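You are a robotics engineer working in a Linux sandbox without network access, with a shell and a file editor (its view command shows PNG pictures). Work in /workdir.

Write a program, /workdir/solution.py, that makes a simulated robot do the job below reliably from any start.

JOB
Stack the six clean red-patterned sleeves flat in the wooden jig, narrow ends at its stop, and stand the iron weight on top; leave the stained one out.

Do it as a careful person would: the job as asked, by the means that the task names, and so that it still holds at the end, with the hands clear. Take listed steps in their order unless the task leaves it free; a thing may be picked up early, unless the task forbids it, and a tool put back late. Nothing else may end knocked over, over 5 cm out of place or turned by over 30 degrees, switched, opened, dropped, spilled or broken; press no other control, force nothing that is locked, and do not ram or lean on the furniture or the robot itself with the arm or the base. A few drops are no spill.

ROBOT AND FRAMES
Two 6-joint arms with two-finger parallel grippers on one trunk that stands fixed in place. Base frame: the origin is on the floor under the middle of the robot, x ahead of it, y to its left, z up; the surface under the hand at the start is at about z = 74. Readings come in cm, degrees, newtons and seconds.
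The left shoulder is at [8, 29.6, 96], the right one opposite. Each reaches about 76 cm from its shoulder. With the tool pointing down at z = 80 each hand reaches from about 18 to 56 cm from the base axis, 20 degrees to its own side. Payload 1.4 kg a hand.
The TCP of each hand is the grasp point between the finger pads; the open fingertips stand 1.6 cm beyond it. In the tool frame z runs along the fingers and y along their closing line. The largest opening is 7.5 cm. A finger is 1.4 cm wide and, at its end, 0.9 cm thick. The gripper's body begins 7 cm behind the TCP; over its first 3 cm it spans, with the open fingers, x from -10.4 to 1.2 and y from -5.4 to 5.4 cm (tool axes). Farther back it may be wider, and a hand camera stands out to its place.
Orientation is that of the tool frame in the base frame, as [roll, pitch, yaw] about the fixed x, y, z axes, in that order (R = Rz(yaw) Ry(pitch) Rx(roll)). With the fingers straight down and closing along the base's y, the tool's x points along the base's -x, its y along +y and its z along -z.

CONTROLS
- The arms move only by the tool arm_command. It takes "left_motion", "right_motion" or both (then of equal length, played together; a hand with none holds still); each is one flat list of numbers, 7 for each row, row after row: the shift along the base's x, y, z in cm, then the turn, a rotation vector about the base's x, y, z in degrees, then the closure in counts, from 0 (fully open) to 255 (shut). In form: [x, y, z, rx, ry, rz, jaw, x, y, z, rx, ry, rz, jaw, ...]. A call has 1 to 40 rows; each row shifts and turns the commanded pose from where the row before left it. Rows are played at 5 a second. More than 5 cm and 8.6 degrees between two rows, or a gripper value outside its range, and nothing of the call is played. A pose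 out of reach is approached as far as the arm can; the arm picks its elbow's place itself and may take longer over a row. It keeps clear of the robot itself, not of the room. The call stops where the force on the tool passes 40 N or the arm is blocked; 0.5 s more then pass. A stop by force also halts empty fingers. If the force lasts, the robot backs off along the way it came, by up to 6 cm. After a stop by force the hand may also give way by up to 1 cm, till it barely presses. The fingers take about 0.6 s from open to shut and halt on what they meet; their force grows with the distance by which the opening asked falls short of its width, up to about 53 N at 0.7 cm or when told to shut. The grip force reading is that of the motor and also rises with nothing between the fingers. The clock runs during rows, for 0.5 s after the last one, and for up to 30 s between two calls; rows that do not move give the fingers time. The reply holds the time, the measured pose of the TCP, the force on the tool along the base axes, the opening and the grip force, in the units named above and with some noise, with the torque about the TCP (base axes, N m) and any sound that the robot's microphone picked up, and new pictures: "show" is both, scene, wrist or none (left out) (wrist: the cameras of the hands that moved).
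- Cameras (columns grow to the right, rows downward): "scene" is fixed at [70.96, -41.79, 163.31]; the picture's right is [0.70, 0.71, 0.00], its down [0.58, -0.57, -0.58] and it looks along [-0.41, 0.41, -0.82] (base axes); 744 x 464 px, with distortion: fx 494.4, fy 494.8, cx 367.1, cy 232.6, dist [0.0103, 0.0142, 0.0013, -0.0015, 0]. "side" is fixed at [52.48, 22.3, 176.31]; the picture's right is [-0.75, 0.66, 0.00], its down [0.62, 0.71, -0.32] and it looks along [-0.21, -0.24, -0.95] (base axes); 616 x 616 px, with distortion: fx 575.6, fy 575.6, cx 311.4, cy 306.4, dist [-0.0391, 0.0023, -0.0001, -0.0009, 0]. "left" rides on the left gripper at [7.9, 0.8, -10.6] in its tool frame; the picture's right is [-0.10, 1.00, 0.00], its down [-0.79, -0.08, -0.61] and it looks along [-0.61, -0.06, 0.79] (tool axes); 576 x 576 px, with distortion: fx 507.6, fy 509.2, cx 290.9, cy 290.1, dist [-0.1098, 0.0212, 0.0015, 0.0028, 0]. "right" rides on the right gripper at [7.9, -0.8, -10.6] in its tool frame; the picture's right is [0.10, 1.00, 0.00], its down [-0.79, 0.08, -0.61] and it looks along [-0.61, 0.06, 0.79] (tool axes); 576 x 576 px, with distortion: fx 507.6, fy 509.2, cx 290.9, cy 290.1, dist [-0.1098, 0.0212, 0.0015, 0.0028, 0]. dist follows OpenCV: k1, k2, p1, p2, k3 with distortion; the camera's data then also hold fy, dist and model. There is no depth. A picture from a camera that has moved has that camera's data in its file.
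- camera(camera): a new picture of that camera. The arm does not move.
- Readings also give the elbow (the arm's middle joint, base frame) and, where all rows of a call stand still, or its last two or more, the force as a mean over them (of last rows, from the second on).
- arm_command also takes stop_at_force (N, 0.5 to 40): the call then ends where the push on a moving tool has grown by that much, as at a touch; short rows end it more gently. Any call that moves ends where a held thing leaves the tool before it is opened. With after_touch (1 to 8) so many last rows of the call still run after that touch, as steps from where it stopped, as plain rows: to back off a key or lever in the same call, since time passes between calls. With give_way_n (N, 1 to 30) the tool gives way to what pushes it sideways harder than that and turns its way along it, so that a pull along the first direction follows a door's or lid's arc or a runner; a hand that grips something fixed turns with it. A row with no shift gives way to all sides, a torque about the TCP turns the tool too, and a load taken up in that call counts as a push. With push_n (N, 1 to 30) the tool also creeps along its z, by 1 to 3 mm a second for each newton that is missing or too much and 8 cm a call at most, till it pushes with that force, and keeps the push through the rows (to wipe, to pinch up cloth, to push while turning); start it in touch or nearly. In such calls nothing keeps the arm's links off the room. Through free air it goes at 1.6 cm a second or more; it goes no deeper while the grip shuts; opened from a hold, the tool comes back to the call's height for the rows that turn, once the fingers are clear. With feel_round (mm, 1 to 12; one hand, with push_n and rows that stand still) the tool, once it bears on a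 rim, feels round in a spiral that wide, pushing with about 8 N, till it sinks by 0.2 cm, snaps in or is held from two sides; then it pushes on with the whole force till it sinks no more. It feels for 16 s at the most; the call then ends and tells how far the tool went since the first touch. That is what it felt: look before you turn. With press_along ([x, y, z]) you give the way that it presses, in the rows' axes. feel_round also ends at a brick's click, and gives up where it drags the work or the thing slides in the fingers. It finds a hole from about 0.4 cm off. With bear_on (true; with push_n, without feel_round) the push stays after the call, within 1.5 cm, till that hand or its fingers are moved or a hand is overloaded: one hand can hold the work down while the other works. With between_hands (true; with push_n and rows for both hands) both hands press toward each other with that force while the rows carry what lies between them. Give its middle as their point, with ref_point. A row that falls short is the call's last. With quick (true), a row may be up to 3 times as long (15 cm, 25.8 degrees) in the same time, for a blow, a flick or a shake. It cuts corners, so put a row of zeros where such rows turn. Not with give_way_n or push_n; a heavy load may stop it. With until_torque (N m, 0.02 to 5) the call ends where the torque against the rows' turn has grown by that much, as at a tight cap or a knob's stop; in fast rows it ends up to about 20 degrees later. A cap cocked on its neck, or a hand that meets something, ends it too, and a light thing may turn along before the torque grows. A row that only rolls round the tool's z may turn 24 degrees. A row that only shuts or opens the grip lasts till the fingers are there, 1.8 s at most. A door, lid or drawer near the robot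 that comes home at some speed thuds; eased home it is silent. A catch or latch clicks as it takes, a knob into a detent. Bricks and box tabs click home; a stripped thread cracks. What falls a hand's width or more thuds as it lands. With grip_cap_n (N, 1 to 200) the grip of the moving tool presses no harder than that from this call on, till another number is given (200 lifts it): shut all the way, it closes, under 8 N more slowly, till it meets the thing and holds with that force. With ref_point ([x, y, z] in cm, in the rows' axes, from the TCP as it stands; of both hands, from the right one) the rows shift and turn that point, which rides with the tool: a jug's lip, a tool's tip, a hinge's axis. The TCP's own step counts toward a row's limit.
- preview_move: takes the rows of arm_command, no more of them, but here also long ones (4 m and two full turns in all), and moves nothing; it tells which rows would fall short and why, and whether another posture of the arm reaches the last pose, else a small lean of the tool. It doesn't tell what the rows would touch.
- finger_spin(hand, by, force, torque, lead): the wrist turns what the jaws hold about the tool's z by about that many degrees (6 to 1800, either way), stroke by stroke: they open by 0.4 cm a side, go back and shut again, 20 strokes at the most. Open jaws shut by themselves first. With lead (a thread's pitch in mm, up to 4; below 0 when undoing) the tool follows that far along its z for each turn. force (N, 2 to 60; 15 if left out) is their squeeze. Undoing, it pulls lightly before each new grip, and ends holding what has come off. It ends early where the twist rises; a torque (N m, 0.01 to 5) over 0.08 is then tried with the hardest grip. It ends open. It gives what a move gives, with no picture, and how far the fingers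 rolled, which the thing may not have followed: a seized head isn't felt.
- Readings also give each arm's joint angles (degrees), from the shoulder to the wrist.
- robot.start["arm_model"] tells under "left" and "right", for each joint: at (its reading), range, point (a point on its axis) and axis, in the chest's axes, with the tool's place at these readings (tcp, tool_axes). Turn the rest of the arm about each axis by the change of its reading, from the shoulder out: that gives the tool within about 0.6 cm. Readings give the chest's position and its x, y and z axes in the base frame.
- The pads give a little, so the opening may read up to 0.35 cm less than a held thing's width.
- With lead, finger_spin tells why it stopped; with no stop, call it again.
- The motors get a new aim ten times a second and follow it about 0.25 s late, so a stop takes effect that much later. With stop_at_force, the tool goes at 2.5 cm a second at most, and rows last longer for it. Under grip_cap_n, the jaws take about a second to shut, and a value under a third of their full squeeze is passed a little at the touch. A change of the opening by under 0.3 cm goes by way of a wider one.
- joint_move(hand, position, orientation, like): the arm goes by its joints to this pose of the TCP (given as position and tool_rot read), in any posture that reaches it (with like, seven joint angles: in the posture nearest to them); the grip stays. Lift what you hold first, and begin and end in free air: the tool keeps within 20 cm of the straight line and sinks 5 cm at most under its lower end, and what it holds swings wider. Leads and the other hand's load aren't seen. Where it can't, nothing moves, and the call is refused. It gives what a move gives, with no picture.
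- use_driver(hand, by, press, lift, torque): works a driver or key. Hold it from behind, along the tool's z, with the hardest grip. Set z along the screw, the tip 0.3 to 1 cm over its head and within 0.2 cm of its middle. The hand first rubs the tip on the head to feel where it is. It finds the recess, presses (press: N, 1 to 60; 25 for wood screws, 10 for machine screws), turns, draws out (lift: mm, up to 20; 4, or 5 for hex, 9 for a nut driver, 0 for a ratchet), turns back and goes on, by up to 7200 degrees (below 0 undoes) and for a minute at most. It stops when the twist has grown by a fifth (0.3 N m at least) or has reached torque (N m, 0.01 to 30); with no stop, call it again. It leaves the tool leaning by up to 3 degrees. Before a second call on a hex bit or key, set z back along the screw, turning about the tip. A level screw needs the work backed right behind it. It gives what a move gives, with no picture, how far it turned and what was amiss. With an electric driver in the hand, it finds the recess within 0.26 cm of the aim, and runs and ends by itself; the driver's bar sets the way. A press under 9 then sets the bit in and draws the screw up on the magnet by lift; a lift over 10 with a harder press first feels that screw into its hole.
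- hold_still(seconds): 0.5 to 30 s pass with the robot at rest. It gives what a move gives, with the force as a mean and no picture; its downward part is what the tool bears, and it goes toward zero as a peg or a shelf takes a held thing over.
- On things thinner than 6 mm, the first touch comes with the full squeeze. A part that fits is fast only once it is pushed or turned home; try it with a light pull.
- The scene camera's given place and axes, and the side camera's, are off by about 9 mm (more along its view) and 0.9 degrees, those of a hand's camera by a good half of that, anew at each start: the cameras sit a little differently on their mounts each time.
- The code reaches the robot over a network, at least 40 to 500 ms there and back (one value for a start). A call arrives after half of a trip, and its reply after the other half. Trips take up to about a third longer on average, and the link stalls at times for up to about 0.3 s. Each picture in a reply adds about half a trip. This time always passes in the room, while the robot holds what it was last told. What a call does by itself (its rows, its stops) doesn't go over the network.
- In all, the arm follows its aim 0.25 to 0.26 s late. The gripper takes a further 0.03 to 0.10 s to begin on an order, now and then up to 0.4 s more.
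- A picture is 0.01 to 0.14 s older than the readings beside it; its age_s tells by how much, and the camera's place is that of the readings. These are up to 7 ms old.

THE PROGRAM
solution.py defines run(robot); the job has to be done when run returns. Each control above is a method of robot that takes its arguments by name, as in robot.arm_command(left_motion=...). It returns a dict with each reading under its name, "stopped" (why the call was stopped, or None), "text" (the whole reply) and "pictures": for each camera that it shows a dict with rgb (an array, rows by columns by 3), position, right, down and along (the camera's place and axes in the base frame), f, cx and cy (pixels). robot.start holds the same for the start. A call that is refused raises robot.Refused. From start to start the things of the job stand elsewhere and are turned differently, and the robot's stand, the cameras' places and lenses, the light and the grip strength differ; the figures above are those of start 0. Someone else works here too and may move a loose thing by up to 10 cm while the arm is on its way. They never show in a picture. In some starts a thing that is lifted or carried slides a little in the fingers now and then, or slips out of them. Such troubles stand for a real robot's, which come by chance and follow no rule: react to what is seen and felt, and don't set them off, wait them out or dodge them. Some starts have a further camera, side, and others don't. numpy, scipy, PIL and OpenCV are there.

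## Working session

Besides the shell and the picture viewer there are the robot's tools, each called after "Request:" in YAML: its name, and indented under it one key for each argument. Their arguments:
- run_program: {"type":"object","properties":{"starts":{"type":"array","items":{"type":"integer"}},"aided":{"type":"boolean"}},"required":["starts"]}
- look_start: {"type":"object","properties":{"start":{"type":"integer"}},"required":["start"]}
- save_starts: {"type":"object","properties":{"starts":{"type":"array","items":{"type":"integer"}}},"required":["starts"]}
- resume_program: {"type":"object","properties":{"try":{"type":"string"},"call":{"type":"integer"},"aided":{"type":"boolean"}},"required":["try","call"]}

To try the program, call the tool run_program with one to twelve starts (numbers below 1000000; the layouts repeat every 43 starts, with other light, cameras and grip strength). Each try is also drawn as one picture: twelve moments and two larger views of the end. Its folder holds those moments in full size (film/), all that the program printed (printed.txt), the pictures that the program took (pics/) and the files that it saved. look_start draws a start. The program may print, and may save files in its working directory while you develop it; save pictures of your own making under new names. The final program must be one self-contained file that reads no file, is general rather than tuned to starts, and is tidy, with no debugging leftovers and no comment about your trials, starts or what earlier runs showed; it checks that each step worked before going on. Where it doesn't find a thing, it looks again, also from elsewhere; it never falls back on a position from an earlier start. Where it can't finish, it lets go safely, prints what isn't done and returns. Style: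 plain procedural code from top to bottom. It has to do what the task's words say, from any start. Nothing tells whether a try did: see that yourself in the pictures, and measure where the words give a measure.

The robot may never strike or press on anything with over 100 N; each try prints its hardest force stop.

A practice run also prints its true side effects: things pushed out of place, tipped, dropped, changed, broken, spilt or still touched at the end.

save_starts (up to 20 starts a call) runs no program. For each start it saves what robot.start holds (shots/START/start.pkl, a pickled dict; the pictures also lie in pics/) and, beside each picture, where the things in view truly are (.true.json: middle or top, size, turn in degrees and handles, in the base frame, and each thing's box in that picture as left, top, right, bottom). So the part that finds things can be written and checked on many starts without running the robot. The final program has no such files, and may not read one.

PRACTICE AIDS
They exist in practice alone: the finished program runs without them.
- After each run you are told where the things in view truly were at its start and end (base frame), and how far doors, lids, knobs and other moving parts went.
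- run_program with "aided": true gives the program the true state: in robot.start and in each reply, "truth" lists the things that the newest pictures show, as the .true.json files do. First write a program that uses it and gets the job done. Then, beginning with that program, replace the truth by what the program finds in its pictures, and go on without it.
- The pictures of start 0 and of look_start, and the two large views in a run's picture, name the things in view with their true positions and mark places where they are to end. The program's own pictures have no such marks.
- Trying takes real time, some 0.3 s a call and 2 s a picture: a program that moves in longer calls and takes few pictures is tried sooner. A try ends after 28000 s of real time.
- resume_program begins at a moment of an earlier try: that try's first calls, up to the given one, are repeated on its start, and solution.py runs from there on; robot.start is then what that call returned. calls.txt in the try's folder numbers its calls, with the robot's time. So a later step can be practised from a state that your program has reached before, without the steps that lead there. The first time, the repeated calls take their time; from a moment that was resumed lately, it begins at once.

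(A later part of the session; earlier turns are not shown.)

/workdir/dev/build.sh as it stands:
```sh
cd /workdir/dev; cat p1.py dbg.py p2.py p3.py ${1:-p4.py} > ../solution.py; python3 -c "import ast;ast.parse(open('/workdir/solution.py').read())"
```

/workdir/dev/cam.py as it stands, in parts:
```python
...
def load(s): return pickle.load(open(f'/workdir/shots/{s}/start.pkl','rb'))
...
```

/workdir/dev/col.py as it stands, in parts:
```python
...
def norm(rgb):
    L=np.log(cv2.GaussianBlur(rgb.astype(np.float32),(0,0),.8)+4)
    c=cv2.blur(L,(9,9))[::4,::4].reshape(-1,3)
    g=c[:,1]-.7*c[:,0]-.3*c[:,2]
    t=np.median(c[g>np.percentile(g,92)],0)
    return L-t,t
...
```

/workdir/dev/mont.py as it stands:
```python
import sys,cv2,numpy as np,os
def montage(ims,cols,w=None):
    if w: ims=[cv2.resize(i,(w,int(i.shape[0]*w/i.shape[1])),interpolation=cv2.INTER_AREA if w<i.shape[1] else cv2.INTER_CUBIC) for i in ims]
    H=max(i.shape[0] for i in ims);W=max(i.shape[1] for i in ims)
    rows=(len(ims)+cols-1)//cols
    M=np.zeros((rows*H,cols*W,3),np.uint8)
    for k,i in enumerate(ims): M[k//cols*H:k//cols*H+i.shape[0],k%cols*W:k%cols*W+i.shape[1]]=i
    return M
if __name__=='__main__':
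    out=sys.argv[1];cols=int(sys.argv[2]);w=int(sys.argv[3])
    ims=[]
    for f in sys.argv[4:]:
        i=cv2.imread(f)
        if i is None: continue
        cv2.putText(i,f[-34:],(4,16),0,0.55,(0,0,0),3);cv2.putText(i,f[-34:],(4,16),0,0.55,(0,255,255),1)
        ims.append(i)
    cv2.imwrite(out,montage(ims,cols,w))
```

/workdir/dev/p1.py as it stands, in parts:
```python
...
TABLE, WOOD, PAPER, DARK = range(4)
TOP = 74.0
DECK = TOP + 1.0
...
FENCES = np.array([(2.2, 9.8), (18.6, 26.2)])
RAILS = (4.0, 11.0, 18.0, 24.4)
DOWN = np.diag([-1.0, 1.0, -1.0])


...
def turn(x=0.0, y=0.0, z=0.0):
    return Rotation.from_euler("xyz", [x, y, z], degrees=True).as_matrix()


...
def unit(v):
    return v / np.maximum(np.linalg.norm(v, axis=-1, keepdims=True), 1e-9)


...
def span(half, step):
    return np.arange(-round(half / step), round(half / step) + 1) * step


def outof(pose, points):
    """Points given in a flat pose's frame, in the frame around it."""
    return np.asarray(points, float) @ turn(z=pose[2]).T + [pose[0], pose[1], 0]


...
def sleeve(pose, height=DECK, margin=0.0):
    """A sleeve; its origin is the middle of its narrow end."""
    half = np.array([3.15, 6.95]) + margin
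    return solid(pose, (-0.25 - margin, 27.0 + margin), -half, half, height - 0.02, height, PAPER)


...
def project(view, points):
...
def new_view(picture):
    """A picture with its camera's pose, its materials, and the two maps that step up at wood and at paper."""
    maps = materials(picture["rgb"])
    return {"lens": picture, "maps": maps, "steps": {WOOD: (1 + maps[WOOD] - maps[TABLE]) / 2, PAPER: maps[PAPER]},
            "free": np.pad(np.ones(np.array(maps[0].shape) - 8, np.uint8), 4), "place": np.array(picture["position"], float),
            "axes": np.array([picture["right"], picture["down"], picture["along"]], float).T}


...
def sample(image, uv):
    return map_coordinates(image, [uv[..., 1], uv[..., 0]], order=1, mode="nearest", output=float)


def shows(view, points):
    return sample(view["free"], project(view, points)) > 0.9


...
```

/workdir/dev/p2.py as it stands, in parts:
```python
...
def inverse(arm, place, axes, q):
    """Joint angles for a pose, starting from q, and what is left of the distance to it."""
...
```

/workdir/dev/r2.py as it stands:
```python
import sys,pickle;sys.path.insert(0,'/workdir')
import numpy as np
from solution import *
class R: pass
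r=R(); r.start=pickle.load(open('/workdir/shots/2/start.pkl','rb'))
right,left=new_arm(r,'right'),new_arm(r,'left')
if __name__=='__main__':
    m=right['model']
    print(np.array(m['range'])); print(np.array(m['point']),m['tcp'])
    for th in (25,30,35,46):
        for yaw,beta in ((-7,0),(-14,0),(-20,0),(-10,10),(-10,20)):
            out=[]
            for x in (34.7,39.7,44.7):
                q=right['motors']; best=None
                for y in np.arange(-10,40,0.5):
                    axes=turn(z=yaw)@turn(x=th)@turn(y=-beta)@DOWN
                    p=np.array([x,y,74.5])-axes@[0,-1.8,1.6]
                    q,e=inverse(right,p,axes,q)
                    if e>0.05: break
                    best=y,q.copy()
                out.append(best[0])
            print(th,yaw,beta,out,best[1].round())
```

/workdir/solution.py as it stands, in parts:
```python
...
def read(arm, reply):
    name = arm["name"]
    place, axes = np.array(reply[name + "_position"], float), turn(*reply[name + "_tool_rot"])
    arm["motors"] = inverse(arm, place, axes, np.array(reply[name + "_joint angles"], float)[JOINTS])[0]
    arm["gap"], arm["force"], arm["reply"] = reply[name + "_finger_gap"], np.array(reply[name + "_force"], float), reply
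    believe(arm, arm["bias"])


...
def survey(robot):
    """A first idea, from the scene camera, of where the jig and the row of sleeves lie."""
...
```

View /workdir/dev/a.png

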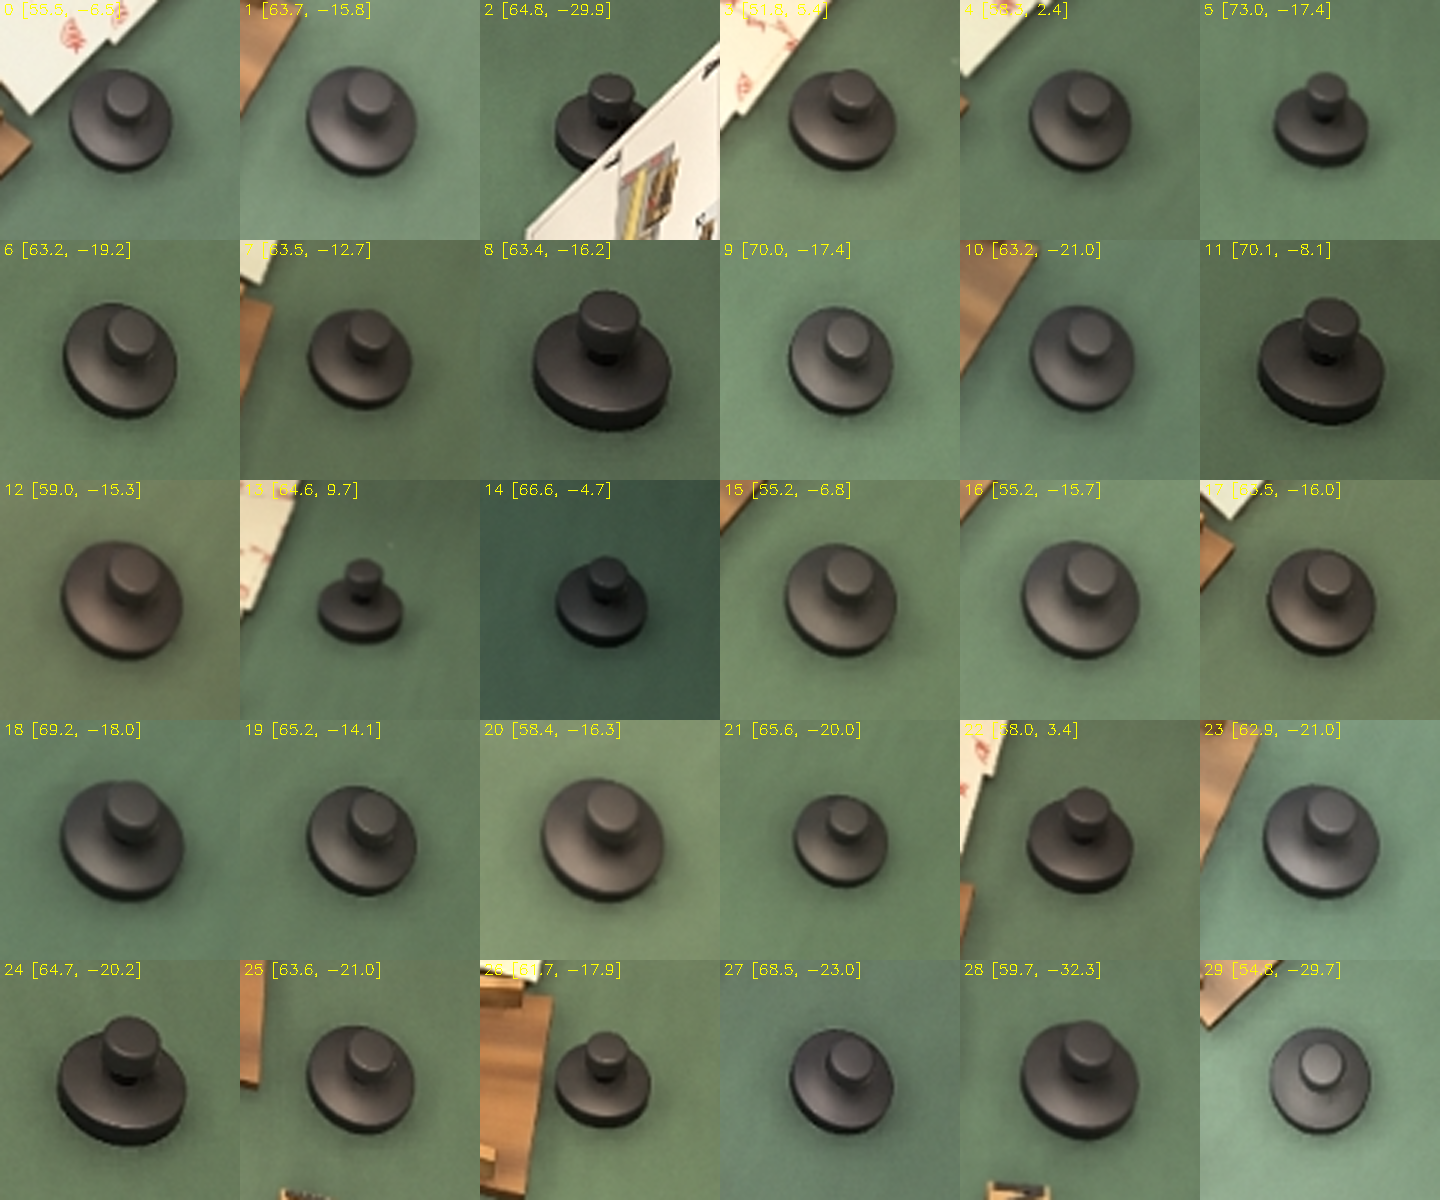

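```bash
cd /workdir; cat > dev/r3.py <<'E'
from r2 import *
import json
def ok(arm,p,lean,az,margin=0):
    axes=turn(z=az)@turn(y=-lean)@DOWN
    sh=arm['chest']+arm['model']['point'][0]
    d=unit((np.array(p)-sh)*[1,1,0])
    q,e=inverse(arm,np.array(p)+margin*d,axes,arm['motors'])
    return e<0.05,q
for arm in (right,):
    for lean in range(0,70,10):
        print(lean,[max([d for d in np.arange(40,80,0.5) if ok(arm,(6+d,-30,z),lean,0)[0]]) for z in (77.9,84)],[min([d for d in np.arange(15,60,0.5) if ok(arm,(6+d,-30,z),lean,0)[0]]) for z in (80.3,86)])
for s in range(30):
    d=json.load(open(f'/workdir/shots/{s}/pics/000_scene.true.json'))['things']
    w=np.array([t for t in d if 'weight' in t['name']][0]['centre'][:2])
    sl=min([t for t in d if 'sleeve' in t['name']],key=lambda t:t['centre'][1])['centre']
    j=np.array([sl[0]+1.8,sl[1]-16.4])
    print(s,w,'R %.0f L %.0f'%(np.linalg.norm(w-[6,-30]),np.linalg.norm(w-[6,30])),'place',j.round(),'R %.0f L %.0f'%(np.linalg.norm(j-[6,-30]),np.linalg.norm(j-[6,30])))
E
cd dev; python3 r3.py
```

```text
0 [np.float64(48.5), np.float64(47.5)] [np.float64(15.0), np.float64(15.0)]
10 [np.float64(53.0), np.float64(52.0)] [np.float64(15.0), np.float64(15.0)]
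20 [np.float64(57.0), np.float64(56.0)] [np.float64(15.0), np.float64(15.0)]
30 [np.float64(61.5), np.float64(60.5)] [np.float64(15.0), np.float64(15.0)]
40 [np.float64(65.5), np.float64(64.5)] [np.float64(20.5), np.float64(15.0)]
50 [np.float64(69.0), np.float64(68.5)] [np.float64(25.5), np.float64(15.5)]
60 [np.float64(72.0), np.float64(72.0)] [np.float64(29.5), np.float64(27.0)]
0 [55.5 -6.5] R 55 L 62 place [ 40. -20.] R 36 L 60
1 [ 63.7 -15.8] R 59 L 74 place [ 45. -20.] R 41 L 63
2 [ 64.8 -29.9] R 59 L 84 place [ 35. -25.] R 30 L 62
3 [51.8  5.4] R 58 L 52 place [ 35. -15.] R 33 L 53
4 [58.3  2.4] R 62 L 59 place [ 40. -10.] R 40 L 52
5 [ 73.  -17.4] R 68 L 82 place [ 45. -25.] R 40 L 67
6 [ 63.2 -19.2] R 58 L 75 place [ 40. -20.] R 36 L 60
7 [ 63.5 -12.7] R 60 L 72 place [ 45. -20.] R 41 L 63
8 [ 63.4 -16.2] R 59 L 74 place [ 35. -20.] R 31 L 58
9 [ 70.  -17.4] R 65 L 80 place [ 45. -15.] R 42 L 59
10 [ 63.2 -21. ] R 58 L 77 place [ 45. -24.] R 40 L 67
11 [70.1 -8.1] R 68 L 75 place [ 45. -20.] R 41 L 63
12 [ 59.  -15.3] R 55 L 70 place [ 35. -25.] R 30 L 62
13 [64.6  9.7] R 71 L 62 place [45. -9.] R 44 L 56
14 [66.6 -4.7] R 66 L 70 place [ 40. -14.] R 38 L 56
15 [55.2 -6.8] R 54 L 61 place [ 35. -10.] R 36 L 49
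16 [ 55.2 -15.7] R 51 L 67 place [ 35. -20.] R 31 L 58
17 [ 63.5 -16. ] R 59 L 74 place [ 45. -24.] R 40 L 67
18 [ 69.2 -18. ] R 64 L 79 place [ 45. -25.] R 40 L 67
19 [ 65.2 -14.1] R 61 L 74 place [ 40. -25.] R 35 L 64
20 [ 58.4 -16.3] R 54 L 70 place [ 35. -20.] R 31 L 58
21 [ 65.6 -20. ] R 60 L 78 place [ 40. -25.] R 35 L 64
22 [58.   3.4] R 62 L 58 place [ 40. -10.] R 40 L 52
23 [ 62.9 -21. ] R 58 L 76 place [ 45. -25.] R 40 L 67
24 [ 64.7 -20.2] R 60 L 77 place [ 40. -24.] R 35 L 64
25 [ 63.6 -21. ] R 58 L 77 place [ 45. -14.] R 42 L 59
26 [ 61.7 -17.9] R 57 L 73 place [ 45. -20.] R 41 L 63
27 [ 68.5 -23. ] R 63 L 82 place [ 45. -20.] R 41 L 63
28 [ 59.7 -32.3] R 54 L 82 place [ 40. -25.] R 35 L 64
29 [ 54.8 -29.7] R 49 L 77 place [ 35. -25.] R 30 L 62
```

```bash
cd /workdir; cat >> dev/p1.py <<'E'


def blot(view, pose):
    """The area of solid brown that the view shows on a sleeve."""
    x, y = np.meshgrid(np.arange(1, 26, 0.25), span(6, 0.25))
    points = outof(pose, np.dstack([x, y, np.full_like(x, DECK)]))
    brown = (sample(view["maps"][WOOD], project(view, points)) > 0.5) & shows(view, points) & (np.abs(y) < 2 + 0.12 * x)
    return cv2.erode(brown.astype(np.uint8), np.ones((5, 5))).sum() / 16


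def ring(radius, height, count=24):
    angles = np.arange(count) * 2 * np.pi / count
    return np.stack([radius * np.cos(angles), radius * np.sin(angles), np.full(count, height)], 1)


def spot_weight(view, around, room):
    """The foot of the weight, searched within this room of a point at the same height, and how well it matches (0 to 1)."""
    feet = np.add(around, [(x, y, 0) for x in span(room[0], 0.7) for y in span(room[1], 0.7)])
    inside, outside = np.vstack([ring(2.5, 1.6, 12), ring(1.3, 1.6, 6), ring(0.6, 4.6, 3)]), ring(4.3, 0.8, 16)
    score = np.zeros(len(feet))
    for points, wanted in ((inside, view["iron"]), (outside, 1 - view["iron"])):
        uv = project(view, feet[:, None] + points)
        seen = sample(view["free"], uv)
        score += (sample(wanted, uv) * seen).sum(1) / np.maximum(seen.sum(1), 0.7 * len(points))
    return feet[score.argmax()], score.max() - 1


def fit_weight(view, foot):
    """Shift the weight in all three directions until its silhouette covers the iron in the view."""
    gain = (2 * view["iron"] - 1) * view["free"]

    def cover(foot):
        mask = np.zeros(gain.shape, np.uint8)
        for radius, low, high in WEIGHT:
            uv = project(view, foot + np.vstack([ring(radius, low), ring(radius, high)]))
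            cv2.fillConvexPoly(mask, cv2.convexHull(np.round(16 * uv).astype(np.int32)), 1, shift=4)
        return gain[mask > 0].sum()

    sight = unit(foot - view["place"])
    steps = np.array([view["axes"][:, 0], np.cross(sight, view["axes"][:, 0]), 2 * sight])
    for size in (0.4, 0.4, 0.4, 0.2, 0.2, 0.2, 0.1, 0.1, 0.05):
        for step in steps:
            foot = max((foot + s * size * step for s in (0, -1, 1)), key=cover)
    return foot
E
python3 - <<'E'
s=open('/workdir/dev/p1.py').read()
s=s.replace("RAILS = (4.0, 11.0, 18.0, 24.4)\n","RAILS = (4.0, 11.0, 18.0, 24.4)\nWEIGHT = [(3.1, 0, 1.6), (0.7, 1.6, 3.0), (1.3, 3.0, 4.6)]  # radius, bottom and top of its disc, neck and knob\n")
s=s.replace('''PAPER: maps[PAPER]},
''','''PAPER: maps[PAPER]},
            "iron": np.clip(1 - maps[:3].sum(0), 0, 1),
''')
open('/workdir/dev/p1.py','w').write(s)
E
sh dev/build.sh; cat > dev/t8.py <<'E'
import sys,pickle,json,glob,time;sys.path.insert(0,'/workdir');sys.path.insert(0,'/workdir/dev')
from solution import *
from mont import montage
class R: pass
ims=[]
for s in range(30):
    r=R(); r.start=pickle.load(open(f'/workdir/shots/{s}/start.pkl','rb'))
    job=survey(r); v=new_view(r.start['pictures']['scene'])
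    w=np.array([t for t in json.load(open(f'/workdir/shots/{s}/pics/000_scene.true.json'))['things'] if 'weight' in t['name']][0]['centre'][:2])
    t=time.time(); f,sc=spot_weight(v,(58,-5,TOP),(28,45))
    print(s,[round(blot(v,p),1) for p in job['row'].values()],f[:2]-w,round(sc,2),round(time.time()-t,2))
    if s in(2,12,14,29,8,20): ims.append(cv2.cvtColor((v['iron']*255).astype(np.uint8),cv2.COLOR_GRAY2BGR))
cv2.imwrite('/workdir/dev/a.png',montage(ims,3,500))
for f in sorted(glob.glob('/workdir/runs/03[12]*/d*.pkl'))[:0]: pass
E
python3 dev/t8.py | sed 's/np.float64//g'
```

```text
0 [(0.0), (0.0), (10.7), (0.0), (0.0), (0.0), (0.0)] [ 1.1 -1.3] 0.78 0.3
1 [(0.0), (0.0), (9.6), (0.0), (0.0), (0.0), (0.0)] [-0.8 -0.4] 0.82 0.09
2 [(0.0), (0.0), (9.8), (0.0), (0.0), (0.0), (0.0)] [-0.5  3.9] 0.52 0.08
3 [(0.0), (0.0), (11.2), (0.0), (0.0), (0.0), (0.0)] [1.3 0.8] 0.83 0.1
4 [(0.0), (0.0), (8.8), (0.0), (0.0), (0.0), (0.0)] [-1.  -1.1] 0.76 0.08
5 [(0.0), (0.0), (10.1), (0.0), (0.0), (0.0), (0.0)] [ 2.5 -2.3] 0.73 0.08
6 [(0.0), (0.0), (11.4), (0.0), (0.0), (0.0), (0.0)] [ 1.1 -1.2] 0.85 0.15
7 [(0.0), (0.0), (11.2), (0.0), (0.0), (0.0), (0.0)] [-2.7  0.7] 0.88 0.09
8 [(0.0), (0.0), (10.1), (0.0), (0.0), (0.0), (0.2)] [-0.5 -1.4] 0.72 0.09
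9 [(0.0), (0.0), (10.4), (0.0), (0.0), (0.0), (0.0)] [ 0.6 -0.9] 0.85 0.09
10 [(0.0), (0.0), (9.9), (0.0), (0.0), (0.0), (0.0)] [-1.  -0.1] 0.9 0.08
11 [(0.0), (0.0), (11.0), (0.0), (0.0), (0.0), (0.0)] [-0.2 -2.5] 0.79 0.09
12 [(0.0), (0.0), (10.1), (0.0), (0.0), (0.0), (0.0)] [1.1 0.5] 0.86 0.08
13 [(0.0), (0.0), (12.9), (0.0), (0.0), (0.0), (0.0)] [-1.   2.1] 0.77 0.09
14 [(0.0), (0.0), (10.8), (0.0), (0.0), (0.0), (0.0)] [ 0.5 -0.3] 0.82 0.09
15 [(0.0), (0.0), (11.0), (0.0), (0.0), (0.0), (0.0)] [-2.8  0.4] 0.8 0.08
16 [(0.0), (0.0), (10.2), (0.0), (0.0), (0.0), (0.0)] [-1.4  1.6] 0.82 0.11
17 [(0.0), (0.0), (9.9), (0.0), (0.0), (0.0), (0.0)] [-0.6 -0.9] 0.83 0.16
18 [(0.0), (0.0), (10.7), (0.0), (0.0), (0.0), (0.0)] [0.7 1.1] 0.84 0.09
19 [(0.0), (0.0), (10.3), (0.0), (0.0), (0.0), (0.0)] [-0.9 -0.7] 0.85 0.08
20 [(0.0), (0.0), (10.2), (0.0), (0.0), (0.0), (0.0)] [1.7 0.1] 0.85 0.07
21 [(0.0), (0.0), (10.1), (0.0), (0.0), (0.0), (0.0)] [0.8 1.7] 0.82 0.18
22 [(0.0), (0.0), (10.1), (0.0), (0.0), (0.0), (0.0)] [ 0.7 -2.1] 0.78 0.1
23 [(0.0), (0.0), (10.7), (0.0), (0.0), (0.0), (0.0)] [-0.7  1.3] 0.87 0.08
24 [(0.0), (0.0), (10.6), (0.0), (0.0), (0.0), (0.0)] [ 0.3 -1.6] 0.81 0.08
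25 [(0.0), (0.0), (11.0), (0.0), (0.0), (0.0), (0.0)] [-0.7 -0.1] 0.83 0.08
26 [(0.0), (0.0), (13.2), (0.0), (0.0), (0.0), (0.0)] [-2.3  0.3] 0.86 0.08
27 [(0.0), (0.0), (10.8), (0.0), (0.0), (0.0), (0.0)] [ 0.  -0.2] 0.87 0.08
28 [(0.0), (0.0), (10.8), (0.0), (0.0), (0.0), (0.0)] [-1.  -0.7] 0.87 0.18
29 [(0.0), (0.0), (11.1), (0.0), (0.0), (0.0), (0.0)] [-1.  -1.9] 0.73 0.13
```

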